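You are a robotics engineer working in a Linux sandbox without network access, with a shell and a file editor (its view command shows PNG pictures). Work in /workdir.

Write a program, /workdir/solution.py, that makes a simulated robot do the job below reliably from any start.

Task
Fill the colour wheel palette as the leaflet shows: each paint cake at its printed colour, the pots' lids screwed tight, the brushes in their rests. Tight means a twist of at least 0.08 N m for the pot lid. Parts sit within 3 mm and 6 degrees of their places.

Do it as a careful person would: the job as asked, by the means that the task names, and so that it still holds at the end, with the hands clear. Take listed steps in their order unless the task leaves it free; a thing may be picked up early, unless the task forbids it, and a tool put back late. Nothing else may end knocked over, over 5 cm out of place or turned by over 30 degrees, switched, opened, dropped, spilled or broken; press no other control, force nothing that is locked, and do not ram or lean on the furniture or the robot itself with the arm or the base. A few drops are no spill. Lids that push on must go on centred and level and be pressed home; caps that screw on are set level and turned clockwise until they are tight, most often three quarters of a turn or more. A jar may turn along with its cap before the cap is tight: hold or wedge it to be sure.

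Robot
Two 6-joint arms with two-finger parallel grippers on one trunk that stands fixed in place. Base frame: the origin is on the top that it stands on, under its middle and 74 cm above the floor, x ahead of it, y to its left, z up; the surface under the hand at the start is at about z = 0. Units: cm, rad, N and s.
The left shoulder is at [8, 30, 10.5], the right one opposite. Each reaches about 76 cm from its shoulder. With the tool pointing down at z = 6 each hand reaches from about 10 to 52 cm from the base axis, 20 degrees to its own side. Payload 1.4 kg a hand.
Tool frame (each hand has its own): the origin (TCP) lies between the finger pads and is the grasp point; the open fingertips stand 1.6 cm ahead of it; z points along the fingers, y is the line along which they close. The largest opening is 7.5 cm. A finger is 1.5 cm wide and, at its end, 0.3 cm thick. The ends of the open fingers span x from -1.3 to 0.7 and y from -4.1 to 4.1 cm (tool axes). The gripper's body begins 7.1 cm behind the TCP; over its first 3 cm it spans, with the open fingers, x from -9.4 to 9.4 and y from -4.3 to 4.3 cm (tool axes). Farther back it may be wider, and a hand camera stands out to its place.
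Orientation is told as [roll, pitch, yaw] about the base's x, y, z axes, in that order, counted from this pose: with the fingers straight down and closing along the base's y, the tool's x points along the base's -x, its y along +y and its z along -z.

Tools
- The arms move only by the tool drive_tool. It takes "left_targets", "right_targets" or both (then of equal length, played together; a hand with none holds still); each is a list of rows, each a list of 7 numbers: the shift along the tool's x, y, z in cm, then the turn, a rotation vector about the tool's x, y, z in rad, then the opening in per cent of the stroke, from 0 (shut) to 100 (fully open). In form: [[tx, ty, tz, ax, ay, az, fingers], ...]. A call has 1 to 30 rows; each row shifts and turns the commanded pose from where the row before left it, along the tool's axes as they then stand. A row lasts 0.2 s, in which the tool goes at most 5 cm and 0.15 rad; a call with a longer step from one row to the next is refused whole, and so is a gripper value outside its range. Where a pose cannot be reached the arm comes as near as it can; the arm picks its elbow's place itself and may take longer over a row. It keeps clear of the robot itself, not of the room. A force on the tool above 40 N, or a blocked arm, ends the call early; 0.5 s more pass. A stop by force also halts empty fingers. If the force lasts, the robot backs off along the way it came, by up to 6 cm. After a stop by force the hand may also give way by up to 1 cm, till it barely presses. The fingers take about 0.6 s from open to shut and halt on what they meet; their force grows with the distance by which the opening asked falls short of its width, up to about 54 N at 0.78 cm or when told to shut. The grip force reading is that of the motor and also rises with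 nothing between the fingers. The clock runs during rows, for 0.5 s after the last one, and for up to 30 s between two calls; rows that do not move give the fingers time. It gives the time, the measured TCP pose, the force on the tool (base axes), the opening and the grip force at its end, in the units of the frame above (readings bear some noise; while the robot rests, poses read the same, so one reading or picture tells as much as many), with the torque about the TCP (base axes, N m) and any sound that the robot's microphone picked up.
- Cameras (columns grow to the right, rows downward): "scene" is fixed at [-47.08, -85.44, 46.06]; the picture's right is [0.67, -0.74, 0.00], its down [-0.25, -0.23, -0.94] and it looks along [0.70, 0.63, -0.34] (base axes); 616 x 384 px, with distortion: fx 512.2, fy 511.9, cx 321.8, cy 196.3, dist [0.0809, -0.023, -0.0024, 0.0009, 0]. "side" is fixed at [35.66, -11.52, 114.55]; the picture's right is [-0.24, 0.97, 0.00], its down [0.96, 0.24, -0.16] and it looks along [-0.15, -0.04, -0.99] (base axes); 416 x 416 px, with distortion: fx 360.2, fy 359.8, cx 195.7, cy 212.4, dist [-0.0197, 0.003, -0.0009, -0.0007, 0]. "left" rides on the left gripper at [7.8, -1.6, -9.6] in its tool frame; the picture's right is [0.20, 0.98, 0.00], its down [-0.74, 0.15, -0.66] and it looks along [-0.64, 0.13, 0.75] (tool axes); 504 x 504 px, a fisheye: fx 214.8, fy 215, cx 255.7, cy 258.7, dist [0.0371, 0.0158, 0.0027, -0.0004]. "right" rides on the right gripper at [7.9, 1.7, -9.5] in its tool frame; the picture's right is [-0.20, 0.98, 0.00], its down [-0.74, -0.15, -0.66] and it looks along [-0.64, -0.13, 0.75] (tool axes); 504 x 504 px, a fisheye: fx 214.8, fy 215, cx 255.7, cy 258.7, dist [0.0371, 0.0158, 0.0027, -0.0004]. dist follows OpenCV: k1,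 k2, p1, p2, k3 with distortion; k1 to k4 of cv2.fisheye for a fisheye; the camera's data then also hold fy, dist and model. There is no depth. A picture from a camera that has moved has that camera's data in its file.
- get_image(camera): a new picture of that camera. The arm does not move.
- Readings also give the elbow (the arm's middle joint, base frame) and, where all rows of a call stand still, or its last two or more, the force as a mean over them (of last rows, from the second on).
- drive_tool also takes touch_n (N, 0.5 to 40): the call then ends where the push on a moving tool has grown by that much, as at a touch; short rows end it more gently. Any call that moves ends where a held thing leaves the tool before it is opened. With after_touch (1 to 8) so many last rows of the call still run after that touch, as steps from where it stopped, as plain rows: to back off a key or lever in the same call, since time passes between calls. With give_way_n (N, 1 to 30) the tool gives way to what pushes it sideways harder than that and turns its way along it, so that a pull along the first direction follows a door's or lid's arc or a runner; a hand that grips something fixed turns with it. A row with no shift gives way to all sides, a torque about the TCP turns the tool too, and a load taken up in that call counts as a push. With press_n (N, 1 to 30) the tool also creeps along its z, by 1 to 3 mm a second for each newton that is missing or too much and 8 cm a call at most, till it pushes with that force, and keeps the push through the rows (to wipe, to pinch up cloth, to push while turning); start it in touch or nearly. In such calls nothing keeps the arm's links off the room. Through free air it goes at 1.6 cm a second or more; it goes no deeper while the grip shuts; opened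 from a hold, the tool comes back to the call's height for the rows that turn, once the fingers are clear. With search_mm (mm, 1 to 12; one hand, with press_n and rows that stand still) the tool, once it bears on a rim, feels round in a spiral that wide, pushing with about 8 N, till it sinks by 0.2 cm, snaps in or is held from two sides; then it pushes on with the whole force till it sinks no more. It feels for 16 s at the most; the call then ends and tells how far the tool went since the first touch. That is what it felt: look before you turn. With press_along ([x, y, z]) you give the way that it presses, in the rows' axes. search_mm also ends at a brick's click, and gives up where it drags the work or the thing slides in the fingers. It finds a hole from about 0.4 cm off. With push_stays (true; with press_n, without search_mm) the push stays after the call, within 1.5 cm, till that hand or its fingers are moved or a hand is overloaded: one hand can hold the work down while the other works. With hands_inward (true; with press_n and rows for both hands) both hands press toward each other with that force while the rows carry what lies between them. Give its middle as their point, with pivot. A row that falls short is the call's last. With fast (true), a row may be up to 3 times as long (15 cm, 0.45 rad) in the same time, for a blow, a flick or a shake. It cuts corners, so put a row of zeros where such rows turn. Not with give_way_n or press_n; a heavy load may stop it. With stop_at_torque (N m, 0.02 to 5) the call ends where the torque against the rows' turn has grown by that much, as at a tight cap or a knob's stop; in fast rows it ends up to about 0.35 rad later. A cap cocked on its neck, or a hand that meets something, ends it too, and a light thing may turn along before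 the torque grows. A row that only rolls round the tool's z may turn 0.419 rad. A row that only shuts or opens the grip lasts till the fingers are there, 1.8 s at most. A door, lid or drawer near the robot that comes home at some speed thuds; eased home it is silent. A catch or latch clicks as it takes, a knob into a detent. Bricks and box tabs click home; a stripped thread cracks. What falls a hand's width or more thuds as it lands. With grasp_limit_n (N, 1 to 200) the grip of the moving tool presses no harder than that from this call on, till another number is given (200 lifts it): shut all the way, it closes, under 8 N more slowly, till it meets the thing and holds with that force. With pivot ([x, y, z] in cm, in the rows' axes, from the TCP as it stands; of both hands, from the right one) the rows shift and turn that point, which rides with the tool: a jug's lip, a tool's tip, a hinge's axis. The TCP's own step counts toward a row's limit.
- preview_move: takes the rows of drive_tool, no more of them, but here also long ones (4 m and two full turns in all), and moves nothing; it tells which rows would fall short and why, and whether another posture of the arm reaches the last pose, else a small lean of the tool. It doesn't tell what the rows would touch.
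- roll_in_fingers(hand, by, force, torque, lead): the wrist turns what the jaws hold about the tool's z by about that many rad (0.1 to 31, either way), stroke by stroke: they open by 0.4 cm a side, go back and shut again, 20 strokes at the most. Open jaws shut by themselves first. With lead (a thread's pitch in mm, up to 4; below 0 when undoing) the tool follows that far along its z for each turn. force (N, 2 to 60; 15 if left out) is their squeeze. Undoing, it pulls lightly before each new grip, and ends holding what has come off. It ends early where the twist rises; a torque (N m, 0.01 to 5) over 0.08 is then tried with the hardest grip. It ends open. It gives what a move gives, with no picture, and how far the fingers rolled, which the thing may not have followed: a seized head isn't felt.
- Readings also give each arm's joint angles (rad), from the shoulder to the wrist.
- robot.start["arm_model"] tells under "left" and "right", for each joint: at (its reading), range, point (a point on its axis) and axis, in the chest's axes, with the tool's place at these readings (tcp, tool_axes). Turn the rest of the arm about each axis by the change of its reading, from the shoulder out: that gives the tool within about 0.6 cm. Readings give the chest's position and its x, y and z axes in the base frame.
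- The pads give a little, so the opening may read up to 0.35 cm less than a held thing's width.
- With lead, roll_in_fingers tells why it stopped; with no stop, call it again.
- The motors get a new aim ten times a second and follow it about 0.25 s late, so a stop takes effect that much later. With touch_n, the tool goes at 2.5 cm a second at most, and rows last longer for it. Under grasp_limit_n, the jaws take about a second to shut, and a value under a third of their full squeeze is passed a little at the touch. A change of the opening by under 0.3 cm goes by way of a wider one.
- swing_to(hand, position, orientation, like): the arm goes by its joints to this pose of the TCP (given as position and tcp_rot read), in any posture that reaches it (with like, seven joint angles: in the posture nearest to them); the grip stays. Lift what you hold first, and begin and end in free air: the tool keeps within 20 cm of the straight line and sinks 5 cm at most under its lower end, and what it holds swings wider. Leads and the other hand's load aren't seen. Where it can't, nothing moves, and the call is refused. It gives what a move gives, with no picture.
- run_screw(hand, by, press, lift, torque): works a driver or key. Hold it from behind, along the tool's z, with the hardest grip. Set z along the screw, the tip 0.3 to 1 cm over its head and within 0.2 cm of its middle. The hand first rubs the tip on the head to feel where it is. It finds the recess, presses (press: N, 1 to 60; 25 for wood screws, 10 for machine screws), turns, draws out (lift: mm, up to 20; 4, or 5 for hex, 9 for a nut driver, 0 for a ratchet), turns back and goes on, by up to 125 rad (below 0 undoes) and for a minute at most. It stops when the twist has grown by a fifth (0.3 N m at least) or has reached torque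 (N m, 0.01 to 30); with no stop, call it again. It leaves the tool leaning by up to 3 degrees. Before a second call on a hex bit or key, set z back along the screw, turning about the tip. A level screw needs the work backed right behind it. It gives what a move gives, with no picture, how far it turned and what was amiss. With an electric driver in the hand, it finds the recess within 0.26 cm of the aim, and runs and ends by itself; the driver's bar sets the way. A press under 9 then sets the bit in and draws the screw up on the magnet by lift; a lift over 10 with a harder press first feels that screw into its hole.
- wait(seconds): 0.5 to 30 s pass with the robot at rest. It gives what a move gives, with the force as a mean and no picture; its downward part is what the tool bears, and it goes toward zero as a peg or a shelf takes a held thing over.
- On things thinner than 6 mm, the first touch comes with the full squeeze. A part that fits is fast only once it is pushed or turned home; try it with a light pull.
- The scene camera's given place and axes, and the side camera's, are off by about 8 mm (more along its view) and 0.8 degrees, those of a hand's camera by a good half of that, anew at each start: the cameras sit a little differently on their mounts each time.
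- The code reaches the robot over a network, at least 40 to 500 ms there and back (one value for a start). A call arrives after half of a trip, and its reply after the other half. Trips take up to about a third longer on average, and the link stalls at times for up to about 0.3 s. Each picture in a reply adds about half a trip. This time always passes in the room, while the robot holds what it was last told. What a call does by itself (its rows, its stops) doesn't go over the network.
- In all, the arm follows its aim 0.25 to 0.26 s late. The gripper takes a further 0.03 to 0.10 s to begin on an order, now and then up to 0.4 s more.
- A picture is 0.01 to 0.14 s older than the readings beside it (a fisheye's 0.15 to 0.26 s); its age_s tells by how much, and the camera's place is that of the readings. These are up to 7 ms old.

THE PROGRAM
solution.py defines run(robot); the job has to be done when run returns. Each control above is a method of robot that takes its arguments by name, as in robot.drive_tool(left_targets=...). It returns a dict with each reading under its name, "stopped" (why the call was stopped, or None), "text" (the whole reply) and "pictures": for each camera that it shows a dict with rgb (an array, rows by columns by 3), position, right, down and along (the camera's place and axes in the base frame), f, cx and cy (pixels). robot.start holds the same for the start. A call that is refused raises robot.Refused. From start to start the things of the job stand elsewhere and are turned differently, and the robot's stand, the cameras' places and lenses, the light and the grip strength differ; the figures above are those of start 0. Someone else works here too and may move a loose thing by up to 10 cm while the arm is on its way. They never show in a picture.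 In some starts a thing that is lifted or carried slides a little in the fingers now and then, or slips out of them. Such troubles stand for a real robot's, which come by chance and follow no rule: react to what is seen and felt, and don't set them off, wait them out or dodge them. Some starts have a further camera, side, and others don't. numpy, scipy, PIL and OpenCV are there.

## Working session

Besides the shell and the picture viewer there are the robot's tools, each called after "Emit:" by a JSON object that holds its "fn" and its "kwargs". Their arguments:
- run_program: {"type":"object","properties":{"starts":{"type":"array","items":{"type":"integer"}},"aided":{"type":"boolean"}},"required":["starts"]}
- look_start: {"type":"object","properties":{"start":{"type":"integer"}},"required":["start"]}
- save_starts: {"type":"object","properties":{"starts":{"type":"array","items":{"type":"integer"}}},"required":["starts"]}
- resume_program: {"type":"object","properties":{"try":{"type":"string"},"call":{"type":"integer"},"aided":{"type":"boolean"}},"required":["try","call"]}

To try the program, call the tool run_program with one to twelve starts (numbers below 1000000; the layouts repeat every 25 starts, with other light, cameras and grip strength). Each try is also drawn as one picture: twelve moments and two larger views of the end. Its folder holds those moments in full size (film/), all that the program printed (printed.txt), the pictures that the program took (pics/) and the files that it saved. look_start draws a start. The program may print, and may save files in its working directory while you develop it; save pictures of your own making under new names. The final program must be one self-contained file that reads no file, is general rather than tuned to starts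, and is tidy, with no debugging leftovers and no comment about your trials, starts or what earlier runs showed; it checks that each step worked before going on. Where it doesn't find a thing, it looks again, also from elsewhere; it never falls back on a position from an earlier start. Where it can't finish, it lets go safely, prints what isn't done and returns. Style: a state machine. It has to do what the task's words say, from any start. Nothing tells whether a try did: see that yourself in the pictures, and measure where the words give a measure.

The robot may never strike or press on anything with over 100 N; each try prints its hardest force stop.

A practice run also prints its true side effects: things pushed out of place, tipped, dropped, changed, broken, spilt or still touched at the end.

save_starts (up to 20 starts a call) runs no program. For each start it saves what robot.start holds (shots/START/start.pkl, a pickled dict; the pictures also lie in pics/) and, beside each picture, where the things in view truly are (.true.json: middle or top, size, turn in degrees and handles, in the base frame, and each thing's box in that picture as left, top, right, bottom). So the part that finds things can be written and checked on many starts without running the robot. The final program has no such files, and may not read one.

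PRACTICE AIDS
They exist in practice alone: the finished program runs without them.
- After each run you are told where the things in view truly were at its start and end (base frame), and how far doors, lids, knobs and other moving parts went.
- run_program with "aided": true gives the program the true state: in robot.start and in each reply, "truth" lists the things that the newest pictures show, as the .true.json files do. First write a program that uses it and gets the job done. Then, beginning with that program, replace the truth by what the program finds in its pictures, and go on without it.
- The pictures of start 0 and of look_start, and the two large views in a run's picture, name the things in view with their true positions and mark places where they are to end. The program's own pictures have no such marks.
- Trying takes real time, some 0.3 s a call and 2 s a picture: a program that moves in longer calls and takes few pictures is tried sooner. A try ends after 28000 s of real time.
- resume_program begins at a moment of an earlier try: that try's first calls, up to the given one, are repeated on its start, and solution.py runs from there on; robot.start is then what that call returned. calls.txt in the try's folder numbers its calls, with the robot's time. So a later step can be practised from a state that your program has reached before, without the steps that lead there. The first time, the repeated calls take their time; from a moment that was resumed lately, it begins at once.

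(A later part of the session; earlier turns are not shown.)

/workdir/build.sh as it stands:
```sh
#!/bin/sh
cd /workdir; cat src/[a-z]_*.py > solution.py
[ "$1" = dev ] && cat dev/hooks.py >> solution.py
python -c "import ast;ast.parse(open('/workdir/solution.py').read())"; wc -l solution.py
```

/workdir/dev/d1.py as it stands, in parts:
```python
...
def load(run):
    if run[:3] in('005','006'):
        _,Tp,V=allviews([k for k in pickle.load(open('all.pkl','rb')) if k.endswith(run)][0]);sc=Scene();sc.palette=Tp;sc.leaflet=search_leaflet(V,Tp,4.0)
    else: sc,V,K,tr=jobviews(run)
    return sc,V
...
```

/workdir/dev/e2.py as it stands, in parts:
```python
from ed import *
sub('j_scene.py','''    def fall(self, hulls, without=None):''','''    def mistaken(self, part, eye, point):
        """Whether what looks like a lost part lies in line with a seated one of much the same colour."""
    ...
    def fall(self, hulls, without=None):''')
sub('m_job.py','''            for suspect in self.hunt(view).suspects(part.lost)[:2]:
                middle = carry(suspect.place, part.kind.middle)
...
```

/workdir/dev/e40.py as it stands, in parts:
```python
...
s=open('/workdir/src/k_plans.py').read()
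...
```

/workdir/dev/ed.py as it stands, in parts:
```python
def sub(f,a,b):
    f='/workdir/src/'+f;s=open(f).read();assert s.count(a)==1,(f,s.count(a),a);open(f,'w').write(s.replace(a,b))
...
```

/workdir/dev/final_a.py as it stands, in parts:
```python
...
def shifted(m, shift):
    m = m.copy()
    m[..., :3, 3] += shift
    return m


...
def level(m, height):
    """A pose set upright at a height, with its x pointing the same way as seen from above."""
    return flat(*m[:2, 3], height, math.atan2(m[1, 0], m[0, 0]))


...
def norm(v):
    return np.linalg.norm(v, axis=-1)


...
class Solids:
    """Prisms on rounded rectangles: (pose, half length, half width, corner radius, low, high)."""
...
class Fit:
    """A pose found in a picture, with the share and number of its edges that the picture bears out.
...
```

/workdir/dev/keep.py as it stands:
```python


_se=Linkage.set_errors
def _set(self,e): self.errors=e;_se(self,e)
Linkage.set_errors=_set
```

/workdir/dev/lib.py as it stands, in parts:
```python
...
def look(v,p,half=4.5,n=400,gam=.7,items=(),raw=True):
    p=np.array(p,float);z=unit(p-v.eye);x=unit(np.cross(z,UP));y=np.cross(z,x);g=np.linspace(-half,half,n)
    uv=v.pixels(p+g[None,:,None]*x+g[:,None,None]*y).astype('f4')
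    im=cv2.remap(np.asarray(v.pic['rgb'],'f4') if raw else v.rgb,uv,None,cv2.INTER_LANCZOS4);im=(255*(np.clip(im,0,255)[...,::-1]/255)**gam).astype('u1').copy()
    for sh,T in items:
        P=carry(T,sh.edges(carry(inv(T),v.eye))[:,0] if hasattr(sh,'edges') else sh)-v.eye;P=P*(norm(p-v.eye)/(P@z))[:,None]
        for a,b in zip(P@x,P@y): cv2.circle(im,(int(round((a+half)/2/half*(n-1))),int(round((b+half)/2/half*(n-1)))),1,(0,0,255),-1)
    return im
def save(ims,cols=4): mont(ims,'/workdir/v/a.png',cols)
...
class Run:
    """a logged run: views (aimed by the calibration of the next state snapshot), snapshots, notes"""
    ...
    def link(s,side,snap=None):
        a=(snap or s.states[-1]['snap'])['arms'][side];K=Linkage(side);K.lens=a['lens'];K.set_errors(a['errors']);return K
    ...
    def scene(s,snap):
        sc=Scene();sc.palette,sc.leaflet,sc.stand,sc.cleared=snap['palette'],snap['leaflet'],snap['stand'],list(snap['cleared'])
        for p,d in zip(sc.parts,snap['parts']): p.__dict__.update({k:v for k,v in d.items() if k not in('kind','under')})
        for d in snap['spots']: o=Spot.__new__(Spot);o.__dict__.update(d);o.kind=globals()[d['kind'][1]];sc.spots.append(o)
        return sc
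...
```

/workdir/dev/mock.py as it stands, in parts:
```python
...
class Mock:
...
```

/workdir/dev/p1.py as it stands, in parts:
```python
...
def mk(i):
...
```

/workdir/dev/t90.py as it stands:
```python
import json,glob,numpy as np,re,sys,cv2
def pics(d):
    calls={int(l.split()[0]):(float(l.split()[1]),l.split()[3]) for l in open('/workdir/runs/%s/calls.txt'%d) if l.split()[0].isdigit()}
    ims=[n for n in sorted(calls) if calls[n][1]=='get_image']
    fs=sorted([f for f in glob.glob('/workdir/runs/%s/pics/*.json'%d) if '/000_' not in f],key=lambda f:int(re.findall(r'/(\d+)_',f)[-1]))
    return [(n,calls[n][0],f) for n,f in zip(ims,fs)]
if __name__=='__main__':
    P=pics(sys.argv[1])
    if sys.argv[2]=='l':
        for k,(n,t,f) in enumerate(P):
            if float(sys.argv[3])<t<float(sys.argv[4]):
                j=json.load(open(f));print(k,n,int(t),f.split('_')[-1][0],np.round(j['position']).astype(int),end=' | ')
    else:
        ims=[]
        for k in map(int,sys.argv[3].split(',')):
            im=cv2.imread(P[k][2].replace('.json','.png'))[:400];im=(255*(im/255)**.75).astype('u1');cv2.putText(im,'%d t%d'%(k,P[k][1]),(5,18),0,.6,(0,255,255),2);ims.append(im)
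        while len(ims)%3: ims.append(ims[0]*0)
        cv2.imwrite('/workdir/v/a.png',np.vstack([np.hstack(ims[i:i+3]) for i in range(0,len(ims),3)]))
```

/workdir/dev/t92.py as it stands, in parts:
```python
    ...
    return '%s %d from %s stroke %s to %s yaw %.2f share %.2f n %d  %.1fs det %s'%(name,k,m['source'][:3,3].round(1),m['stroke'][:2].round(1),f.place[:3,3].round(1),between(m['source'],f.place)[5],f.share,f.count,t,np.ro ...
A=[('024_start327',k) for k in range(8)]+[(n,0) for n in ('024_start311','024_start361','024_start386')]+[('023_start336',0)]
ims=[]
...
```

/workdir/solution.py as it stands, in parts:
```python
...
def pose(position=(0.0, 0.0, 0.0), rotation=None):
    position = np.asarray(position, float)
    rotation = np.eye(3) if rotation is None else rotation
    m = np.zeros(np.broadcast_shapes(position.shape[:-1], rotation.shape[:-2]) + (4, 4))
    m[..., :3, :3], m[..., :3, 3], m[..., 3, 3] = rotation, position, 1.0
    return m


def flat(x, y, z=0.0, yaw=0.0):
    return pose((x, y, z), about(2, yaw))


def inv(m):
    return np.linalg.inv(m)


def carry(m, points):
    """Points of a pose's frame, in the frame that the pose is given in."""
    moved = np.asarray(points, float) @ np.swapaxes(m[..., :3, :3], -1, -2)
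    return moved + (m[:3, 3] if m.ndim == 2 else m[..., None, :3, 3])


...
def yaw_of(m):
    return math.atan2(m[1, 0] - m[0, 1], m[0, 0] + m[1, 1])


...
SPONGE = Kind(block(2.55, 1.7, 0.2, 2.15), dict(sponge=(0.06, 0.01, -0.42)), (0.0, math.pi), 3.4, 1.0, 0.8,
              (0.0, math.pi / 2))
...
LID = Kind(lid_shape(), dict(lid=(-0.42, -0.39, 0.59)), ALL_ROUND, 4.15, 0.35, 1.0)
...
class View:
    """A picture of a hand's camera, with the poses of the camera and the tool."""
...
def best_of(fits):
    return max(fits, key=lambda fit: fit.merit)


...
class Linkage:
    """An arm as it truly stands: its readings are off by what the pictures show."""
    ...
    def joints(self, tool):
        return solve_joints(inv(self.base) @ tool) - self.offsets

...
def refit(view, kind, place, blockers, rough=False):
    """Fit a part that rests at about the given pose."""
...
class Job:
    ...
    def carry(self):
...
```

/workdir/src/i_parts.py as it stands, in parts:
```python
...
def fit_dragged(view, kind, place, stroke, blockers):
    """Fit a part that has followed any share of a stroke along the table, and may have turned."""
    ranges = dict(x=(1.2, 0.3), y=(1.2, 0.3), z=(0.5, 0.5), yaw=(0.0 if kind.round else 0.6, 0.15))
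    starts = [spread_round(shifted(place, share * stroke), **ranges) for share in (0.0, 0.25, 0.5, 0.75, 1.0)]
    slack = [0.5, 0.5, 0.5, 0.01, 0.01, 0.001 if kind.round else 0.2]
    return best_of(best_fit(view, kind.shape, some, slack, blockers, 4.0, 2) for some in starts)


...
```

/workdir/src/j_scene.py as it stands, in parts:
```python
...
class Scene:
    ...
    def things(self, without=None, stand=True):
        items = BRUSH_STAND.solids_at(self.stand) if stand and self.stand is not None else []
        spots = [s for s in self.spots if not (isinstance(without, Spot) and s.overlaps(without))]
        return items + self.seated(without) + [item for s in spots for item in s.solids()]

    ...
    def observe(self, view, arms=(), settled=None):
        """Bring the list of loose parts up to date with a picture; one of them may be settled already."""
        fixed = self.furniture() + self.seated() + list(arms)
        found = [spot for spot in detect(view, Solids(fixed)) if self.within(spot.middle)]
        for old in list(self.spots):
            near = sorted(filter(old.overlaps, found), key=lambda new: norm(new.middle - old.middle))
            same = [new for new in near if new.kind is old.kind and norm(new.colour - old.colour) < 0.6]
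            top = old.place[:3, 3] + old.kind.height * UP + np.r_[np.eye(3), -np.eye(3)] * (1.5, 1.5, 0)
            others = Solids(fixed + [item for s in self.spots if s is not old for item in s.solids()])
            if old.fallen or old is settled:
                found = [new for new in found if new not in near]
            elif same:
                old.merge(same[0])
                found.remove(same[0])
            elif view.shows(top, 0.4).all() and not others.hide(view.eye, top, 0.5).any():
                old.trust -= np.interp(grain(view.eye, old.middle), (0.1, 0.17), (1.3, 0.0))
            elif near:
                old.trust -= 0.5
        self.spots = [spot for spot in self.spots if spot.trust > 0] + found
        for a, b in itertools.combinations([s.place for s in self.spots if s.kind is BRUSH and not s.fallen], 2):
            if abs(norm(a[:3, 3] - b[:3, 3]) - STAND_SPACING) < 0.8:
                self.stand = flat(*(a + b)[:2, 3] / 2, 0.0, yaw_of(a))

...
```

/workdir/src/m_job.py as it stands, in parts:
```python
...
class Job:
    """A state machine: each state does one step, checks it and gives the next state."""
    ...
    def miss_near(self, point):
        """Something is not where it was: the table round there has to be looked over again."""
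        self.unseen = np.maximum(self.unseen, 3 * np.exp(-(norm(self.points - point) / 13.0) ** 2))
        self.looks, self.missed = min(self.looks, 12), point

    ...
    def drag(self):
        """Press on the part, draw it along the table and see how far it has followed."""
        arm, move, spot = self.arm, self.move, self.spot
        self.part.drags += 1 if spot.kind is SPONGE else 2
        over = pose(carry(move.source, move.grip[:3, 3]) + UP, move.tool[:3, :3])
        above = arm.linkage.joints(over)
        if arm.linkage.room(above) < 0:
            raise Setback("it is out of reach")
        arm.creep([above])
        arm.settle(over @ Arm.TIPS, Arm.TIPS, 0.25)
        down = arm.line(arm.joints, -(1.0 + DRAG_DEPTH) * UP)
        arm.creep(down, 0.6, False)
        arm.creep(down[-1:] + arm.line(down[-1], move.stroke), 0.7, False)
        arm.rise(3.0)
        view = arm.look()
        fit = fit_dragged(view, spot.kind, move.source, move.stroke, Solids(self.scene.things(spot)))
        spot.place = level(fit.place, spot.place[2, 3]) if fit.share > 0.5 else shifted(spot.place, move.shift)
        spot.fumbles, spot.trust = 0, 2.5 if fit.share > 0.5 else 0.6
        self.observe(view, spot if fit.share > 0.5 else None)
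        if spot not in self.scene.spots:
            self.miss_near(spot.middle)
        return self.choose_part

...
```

```bash
cd /workdir; ./build.sh; awk 'length>120' solution.py; cd dev; (timeout 200 python mock.py 20 2>&1 | tail -3) & (timeout 200 python mock.py 11 2 2>&1 | tail -8 | cut -c1-600); wait; cat > t94.py <<'E'
from lib import *
from t90 import pics
R=Run('024_start311');K=R.link('right');ims=[]
def view(f):
    p=geo.load(f.replace('.json','.png'));cam=pose(p['position'],np.array([p['right'],p['down'],p['along']]).T)
    N=Linkage('right');q=N.joints(cam@inv(N.mount));v=View(p,'right',N,q,0.0);v.pic=p;return v
for run,a,b,kind,at,stroke,yaw in (('025_start211',125,126,LID,(76.6,-32.5),(-6.7,-4.4,0),0),('025_start202',91,92,SPONGE,(80,-37.5),(-4.2,-2.8,0),None)):
    P=pics(run);v=view(P[a][2]);w=view(P[b][2])
    if yaw is None:
        R=Run('024_start327');yaw=yaw_of([s for s in R.states if s['name']=='drag'][0]['snap']['move']['source'])
    f=best_of(refit(v,kind,flat(at[0]+i,at[1]+j,z,yaw),None) for i in (-2,0,2) for j in (-2,0,2) for z in (-.7,0.7))
    g=fit_dragged(w,kind,f.place,np.array(stroke),None);print(f.place[:3,3],f.share,g.place[:3,3],g.share)
    ims+=[look(x,carry(y.place,kind.middle),5,300,items=[(kind.shape,y.place)]) for x,y in ((v,f),(w,g))]
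save(ims,4)
E
timeout 200 python t94.py
```

```text
2757 solution.py
20 cpu 0 sim 83 calls 70 pics 0 pink: 'time_s' | pink: 'time_s' | pink: 'time_s' | pink: 'time_s' | pink: 'time_s' | pink: 'time_s' | pink: 'time_s' | pink: 'time_s' | pink: 'time_s' | pink: 'time_s' | pink: 'time_s' | pink: 'time_s' | pink: 'time_s' | pink: 'time_s' | pink: 'time_s' | pink: 'time_s' | pink: 'time_s' | pink: 'time_s' | pink: 'time_s' | pink: 'time_s' | pink: 'time_s' | pink: 'time_s' | pink: 'time_s' | pink: 'time_s' | pink: 'time_s' | pink: 'time_s' | pink: 'time_s' | pink: 'time_s' | pink: 'time_s' | pink: 'time_s' | pink: 'time_s' | pink: 'time_s' | pink: 'time_s' | pink: 'time_s' | pink: 'time_s' | pink: 'time_s' | pink: 'time_s' | pink: 'time_s' | pink: 'time_s' | pink: 'time_s' | pink: 'time_s' | pink: 'time_s' | pink: 'time_s' | pink: 'time_s' | pink: 'time_s' | pink: 'time_s' | pink: 'time_s' | pink: 'time_s' | pink: 'time_s' | pink: 'time_s' | pink: 'time_s' | pink: 'time_s' | pink: 'time_s' | pink: 'time_s' | pink: 'time_s' | pink: 'time_s' | pink: 'time_s' | pink: 'time_s' | pink: 'time_s' | pink: 'time_s' | pink: 'time_s' | pink: 'time_s' | pink: 'time_s' | pink: 'time_s' | pink: 'time_s' | pink: 'time_s' | pink: 'time_s' | pink: 'time_s' | pink: 'time_s' | pink: 'time_s' | not done: pink, red, orange, yellow, green, teal, blue, purple, grey, brown, black, white, dish, sponge, brush, brush, pot, pot, lid, lid | 
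11 cpu 0 sim 83 calls 70 pics 0 pink: 'time_s' | pink: 'time_s' | pink: 'time_s' | pink: 'time_s' | pink: 'time_s' | pink: 'time_s' | pink: 'time_s' | pink: 'time_s' | pink: 'time_s' | pink: 'time_s' | pink: 'time_s' | pink: 'time_s' | pink: 'time_s' | pink: 'time_s' | pink: 'time_s' | pink: 'time_s' | pink: 'time_s' | pink: 'time_s' | pink: 'time_s' | pink: 'time_s' | pink: 'time_s' | pink: 'time_s' | pink: 'time_s' | pink: 'time_s' | pink: 'time_s' | pink: 'time_s' | pink: 'time_s' | pink: 'time_s' | pink: 'time_s' | pink: 'time_s' | pink: 'time_s' | pink: 'time_s' | pink: 'time_s' | pink: '
2 cpu 1 sim 83 calls 70 pics 0 pink: 'time_s' | pink: 'time_s' | pink: 'time_s' | pink: 'time_s' | pink: 'time_s' | pink: 'time_s' | pink: 'time_s' | pink: 'time_s' | pink: 'time_s' | pink: 'time_s' | pink: 'time_s' | pink: 'time_s' | pink: 'time_s' | pink: 'time_s' | pink: 'time_s' | pink: 'time_s' | pink: 'time_s' | pink: 'time_s' | pink: 'time_s' | pink: 'time_s' | pink: 'time_s' | pink: 'time_s' | pink: 'time_s' | pink: 'time_s' | pink: 'time_s' | pink: 'time_s' | pink: 'time_s' | pink: 'time_s' | pink: 'time_s' | pink: 'time_s' | pink: 'time_s' | pink: 'time_s' | pink: 'time_s' | pink: 't
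[ 75.928 -32.392  -0.563] 0.8845070297956757 [ 70.174 -36.035  -0.601] 0.9014084380083319
[ 79.873 -38.383  -0.357] 0.8561946807943066 [ 76.598 -40.356  -0.734] 0.8962655508686147
```

View /workdir/v/a.png

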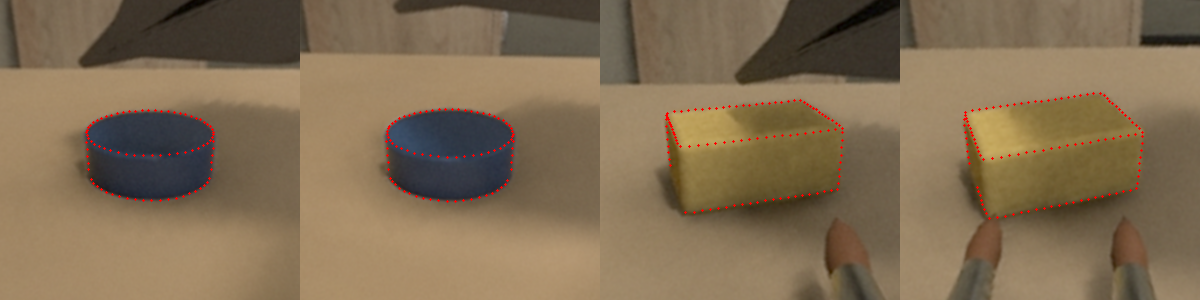

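```bash
cd /workdir/dev; sed -n 60,83p ../src/g_arm.py; python - <<'E'
from lib import *
import collections
c=collections.Counter()
for r in ('022_start311','023_start311','024_start327'):
    for n,kw,x in Run(r).L:
        if isinstance(x,dict): c[n,'time_s' in x,type(x.get('time_s')).__name__,bool(x.get('stopped'))]+=1
print(c)
E
grep -n "ft_torque" mock.py
```

```text
        return [[0.0] * 6 + [self.fingers]] * count

    def drive(self, rows, **options):
        for first in range(0, len(rows), 30):
            reply = self.robot.drive_tool(**{self.side + "_targets": rows[first:first + 30]}, **options)
            self.read(reply)
            if reply["stopped"] or "out of reach" in reply["text"]:
                self.aim, self.adrift = self.joints, True
                raise Setback("the %s arm fell short: %s" % (self.side, reply["stopped"] or "out of reach"))

    def anchor(self):
        """Rows are steps from the last command; after a stop, set that command anew where the arm stands."""
        tool = self.nominal.tool(self.joints)
        try:
            reply = self.robot.swing_to(
                hand=self.side, position=tool[:3, 3].tolist(),
                orientation=Rotation.from_matrix(tool[:3, :3] @ TOOL_DOWN).as_euler("xyz").tolist(),
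                like=np.insert(self.joints * self.signs + self.ZERO, 2, 0.0).tolist())
        except self.robot.Refused:
            return
        self.aim, self.adrift = self.joints, bool(reply["stopped"])
        self.read(reply)

    def can_follow(self, route):
Counter({('drive_tool', True, 'float', False): 1361, ('get_image', False, 'NoneType', False): 549, ('preview_move', False, 'NoneType', False): 506, ('swing_to', True, 'float', False): 8, ('start', True, 'float', False): 3, ('drive_tool', True, 'float', True): 3})
18:        return {'stopped':None,'text':'',side+'_ft_torque':[0,0,s.tw(rows)],side+'_joint angles':np.insert(s.q[side]*np.where([1,0,0,0,1,1],SIDES[side],1)+(0,0,0,0,math.pi/2,0),2,0).tolist(),side+'_opening':s.op[side],side+'_position':T[:3,3],side+'_tcp_rot':e}
```

```bash
cd /workdir/dev; sed -i "s/return {'stopped':None,'text':'',/return {'time_s':1.0,'stopped':None,'text':'',/" mock.py; (timeout 200 python mock.py 20 2>&1 | tail -3| cut -c1-600) & (timeout 200 python mock.py 11 2 2>&1 | tail -8 | cut -c1-600); wait; cat mock.py | sed -n 20,80p | cut -c1-220
```

```text
20 cpu 52 sim 1205 calls 494 pics 176 the palette is filled | 
11 cpu 80 sim 1101 calls 467 pics 188 not done: lid | 
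        s.cmd[hand]=pose(position,Rotation.from_euler('xyz',orientation).as_matrix()@TOOL_DOWN);return s.drive_tool(**{hand+'_targets':s.job.arms[hand].still()})
    def preview_move(s,**kw): assert 1<=len(list(kw.values())[0])<=30;return {'text':'ok'}
    def tw(s,rows):
        a=s.job.arm
        if a.kind is LID and a.fingers==0 and norm((a.tool@a.hold-s.job.scene.palette@s.job.part.seat)[:3,3])<.6: s.tot=getattr(s,'tot',0)+sum(r[5] for r in rows)
        elif a.kind is None: s.tot=0
        return .4 if getattr(s,'tot',0)>9.4 else 0
    def get_image(s,camera): s.pics+=1;return s.start
lib.refit=lambda v,k,p,*a,**kw:Fit(p,1,100)
lib.fit_shape=lambda v,s,p,*a,**kw:Fit(p,1,200)
lib.follow_palette=lambda v,p,*a,**kw:Fit(p,1,200)
lib.fit_seated=lambda v,k,p,*a:Fit(p,1,100)
Scene.observe=lambda *a:None
def one(i):
    j0=p1.mk(i);R=Mock();job=Job(R);R.job=job;job.scene=j0.scene;t=time.time();job.looks=99
    W=job.scene.whereabouts()
    for p in job.scene.parts: p.setbacks=99*(p not in W)
    job.find_palette=job.take_stock;o=io.StringIO()
    with contextlib.redirect_stdout(o if __name__=="__main__" else sys.stdout):
        try: job.run()
        except Exception: import traceback;print("".join(traceback.format_tb(sys.exc_info()[2])[:6]))
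    print(i,'cpu',round(time.time()-t),'sim',round(R.t),'calls',R.n,'pics',R.pics,o.getvalue().replace('\n',' | '),flush=True)
if __name__=='__main__':
    Pool(2).map(one,[int(a) for a in sys.argv[1:]],1)
```

```bash
cd /workdir/dev; cat > e3.py <<'E'
from ed import *
sub('m_job.py','''        view = arm.look()
        fit = fit_dragged(view, spot.kind, move.source, move.stroke, Solids(self.scene.things(spot)))
        spot.place = level(fit.place, spot.place[2, 3]) if fit.share > 0.5 else shifted(spot.place, move.shift)
        spot.fumbles, spot.trust = 0, 2.5 if fit.share > 0.5 else 0.6
        self.observe(view, spot if fit.share > 0.5 else None)
        if spot not in self.scene.spots:
            self.miss_near(spot.middle)
        return self.choose_part''','''        fit = fit_dragged(arm.look(), spot.kind, move.source, move.stroke, Solids(self.scene.things(spot)))
        if fit.share > 0.5:
            spot.place, spot.trust = level(fit.place, spot.place[2, 3]), 2.5
        else:
            spot.place = shifted(spot.place, move.shift)
        spot.fumbles = 0
        return self.choose_part''')
sub('j_scene.py','''                found = [new for new in found if new not in near]
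''','''                near += [new for new in found if new.kind is old.kind and norm(new.middle - old.middle) < 3.0]
                found = [new for new in found if new not in near]
''')
E
python e3.py; grep -n STAND_SPACING ../src/*.py | head -2; cat > t95.py <<'E'
import mock
from mock import *
lib.fit_dragged=lambda v,k,p,s,b:Fit(shifted(p,0.7*s),1,100)
j0=p1.mk(2);R=Mock();job=Job(R);R.job=job;job.scene=j0.scene;job.looks=99;job.inspections=9
for p in job.scene.parts: p.setbacks=99*(p.name!='sponge')
job.find_palette=job.take_stock;job.run();print([(p.drags,p.seated) for p in job.scene.parts if p.name=='sponge'])
E
timeout 70 python t95.py | cut -c1-300
```

```text
../src/c_models.py:114:STAND_HEIGHT, STAND_SPACING = 1.5, 3.15
../src/j_scene.py:75:            if abs(norm(a[:3, 3] - b[:3, 3]) - STAND_SPACING) < 0.8:
not done: pink, red, orange, yellow, green, teal, blue, purple, grey, brown, black, white, dish, brush, brush, pot, pot, lid, lid
[(4, True)]
```

```bash
cd /workdir/dev; cat > e4.py <<'E'
from ed import *
sub('j_scene.py','''                near += [new for new in found if new.kind is old.kind and norm(new.middle - old.middle) < 3.0]
''','''                least = 0.85 * old.kind.width
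                near += [new for new in found if new.kind is old.kind and norm(new.middle - old.middle) < least]
''')
E
python e4.py; cd ..; ./build.sh; awk 'length>120' solution.py; diff dev/final_a.py solution.py; cd dev; cat > t96.py <<'E'
from lib import *
R=Run('024_start327')
for s in [s for s in R.states if s['name']=='reach'][:3]:
    v=R.view([k for k,x in enumerate(R.V) if x['state'] is s][0]);sc=R.scene(s['snap']);spot=sc.spots[s['snap']['spot_i']];n=len(sc.spots)
    sc.observe(v,(),spot);print(n,len(sc.spots),spot in sc.spots,[x.middle for x in sc.spots if x.kind is SPONGE])
E
timeout 60 python t96.py; cp ../solution.py final_b.py; md5sum ../solution.py
```

```text
2758 solution.py
995c995
<         self.twist = reply[self.side + "_ft_torque"][2]
---
>         self.twist, self.time = reply[self.side + "_ft_torque"][2], reply["time_s"]
1391a1392,1399
> def fit_dragged(view, kind, place, stroke, blockers):
>     """Fit a part that has followed any share of a stroke along the table, and may have turned."""
>     ranges = dict(x=(1.2, 0.3), y=(1.2, 0.3), z=(0.5, 0.5), yaw=(0.0 if kind.round else 0.6, 0.15))
>     starts = [spread_round(shifted(place, share * stroke), **ranges) for share in (0.0, 0.25, 0.5, 0.75, 1.0)]
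>     slack = [0.5, 0.5, 0.5, 0.01, 0.01, 0.001 if kind.round else 0.2]
>     return best_of(best_fit(view, kind.shape, some, slack, blockers, 4.0, 2) for some in starts)
> 
> 
1737a1746,1747
>                 least = 0.85 * old.kind.width
>                 near += [new for new in found if new.kind is old.kind and norm(new.middle - old.middle) < least]
1998c2008
< MOST_SETBACKS, MOST_TROUBLES, MOST_STEPS, MOST_LOOKS = 14, 60, 1000, 24
---
> MOST_SETBACKS, MOST_TROUBLES, MOST_STEPS, MOST_LOOKS, MOST_SECONDS = 14, 60, 1000, 24, 2200
2035c2045
<         return self.troubles >= MOST_TROUBLES or self.steps >= MOST_STEPS
---
>         return self.troubles >= MOST_TROUBLES or self.steps >= MOST_STEPS or self.arm.time >= MOST_SECONDS
2241c2251,2252
<             for suspect in self.hunt(view).suspects(part.lost)[:2]:
---
>             hunt = self.hunt(view)
>             for suspect in [suspect for suspect in hunt.suspects(part.lost) if not self.mistaken(suspect, hunt)][:2]:
2254a2266,2277
>     def mistaken(self, suspect, hunt):
>         """Whether a suspect lies in line with a seated part of much the same colour."""
>         part, eye = self.part, hunt.view.eye
>         sight = unit(carry(suspect.place, part.kind.middle) - eye)
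>         for other in self.scene.parts:
>             solid = other.kind in (CAKE, SPONGE, LID) or other.kind is part.kind is POT
>             a, b = np.array([one.kind.colours[one.name] for one in (part, other)])
>             if other.seated and solid and part.kind is not BRUSH and max(likeness(a, b), likeness(b, a)) > 0.1:
>                 if norm(np.cross(carry(self.scene.palette @ other.seat, other.kind.middle) - eye, sight)) < 1.4:
>                     return True
>         return False
> 
2366,2367c2389,2390
<         arm, move = self.arm, self.move
<         self.part.drags += 1 if self.spot.kind is SPONGE else 2
---
>         arm, move, spot = self.arm, self.move, self.spot
>         self.part.drags += 1 if spot.kind is SPONGE else 2
2378,2379c2401,2406
<         self.spot.place, self.spot.fumbles, self.spot.trust = shifted(self.spot.place, move.shift), 0, 0.6
<         self.observe(arm.look())
---
>         fit = fit_dragged(arm.look(), spot.kind, move.source, move.stroke, Solids(self.scene.things(spot)))
>         if fit.share > 0.5:
>             spot.place, spot.trust = level(fit.place, spot.place[2, 3]), 2.5
>         else:
>             spot.place = shifted(spot.place, move.shift)
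>         spot.fumbles = 0
18 18 True [array([ 80.355, -37.466,   1.075])]
18 18 True [array([ 81.635, -38.339,   1.075])]
18 18 True [array([ 78.193, -41.15 ,   1.075])]
7920afe208c58b5bf9b4cb0156347ba1  ../solution.py
```

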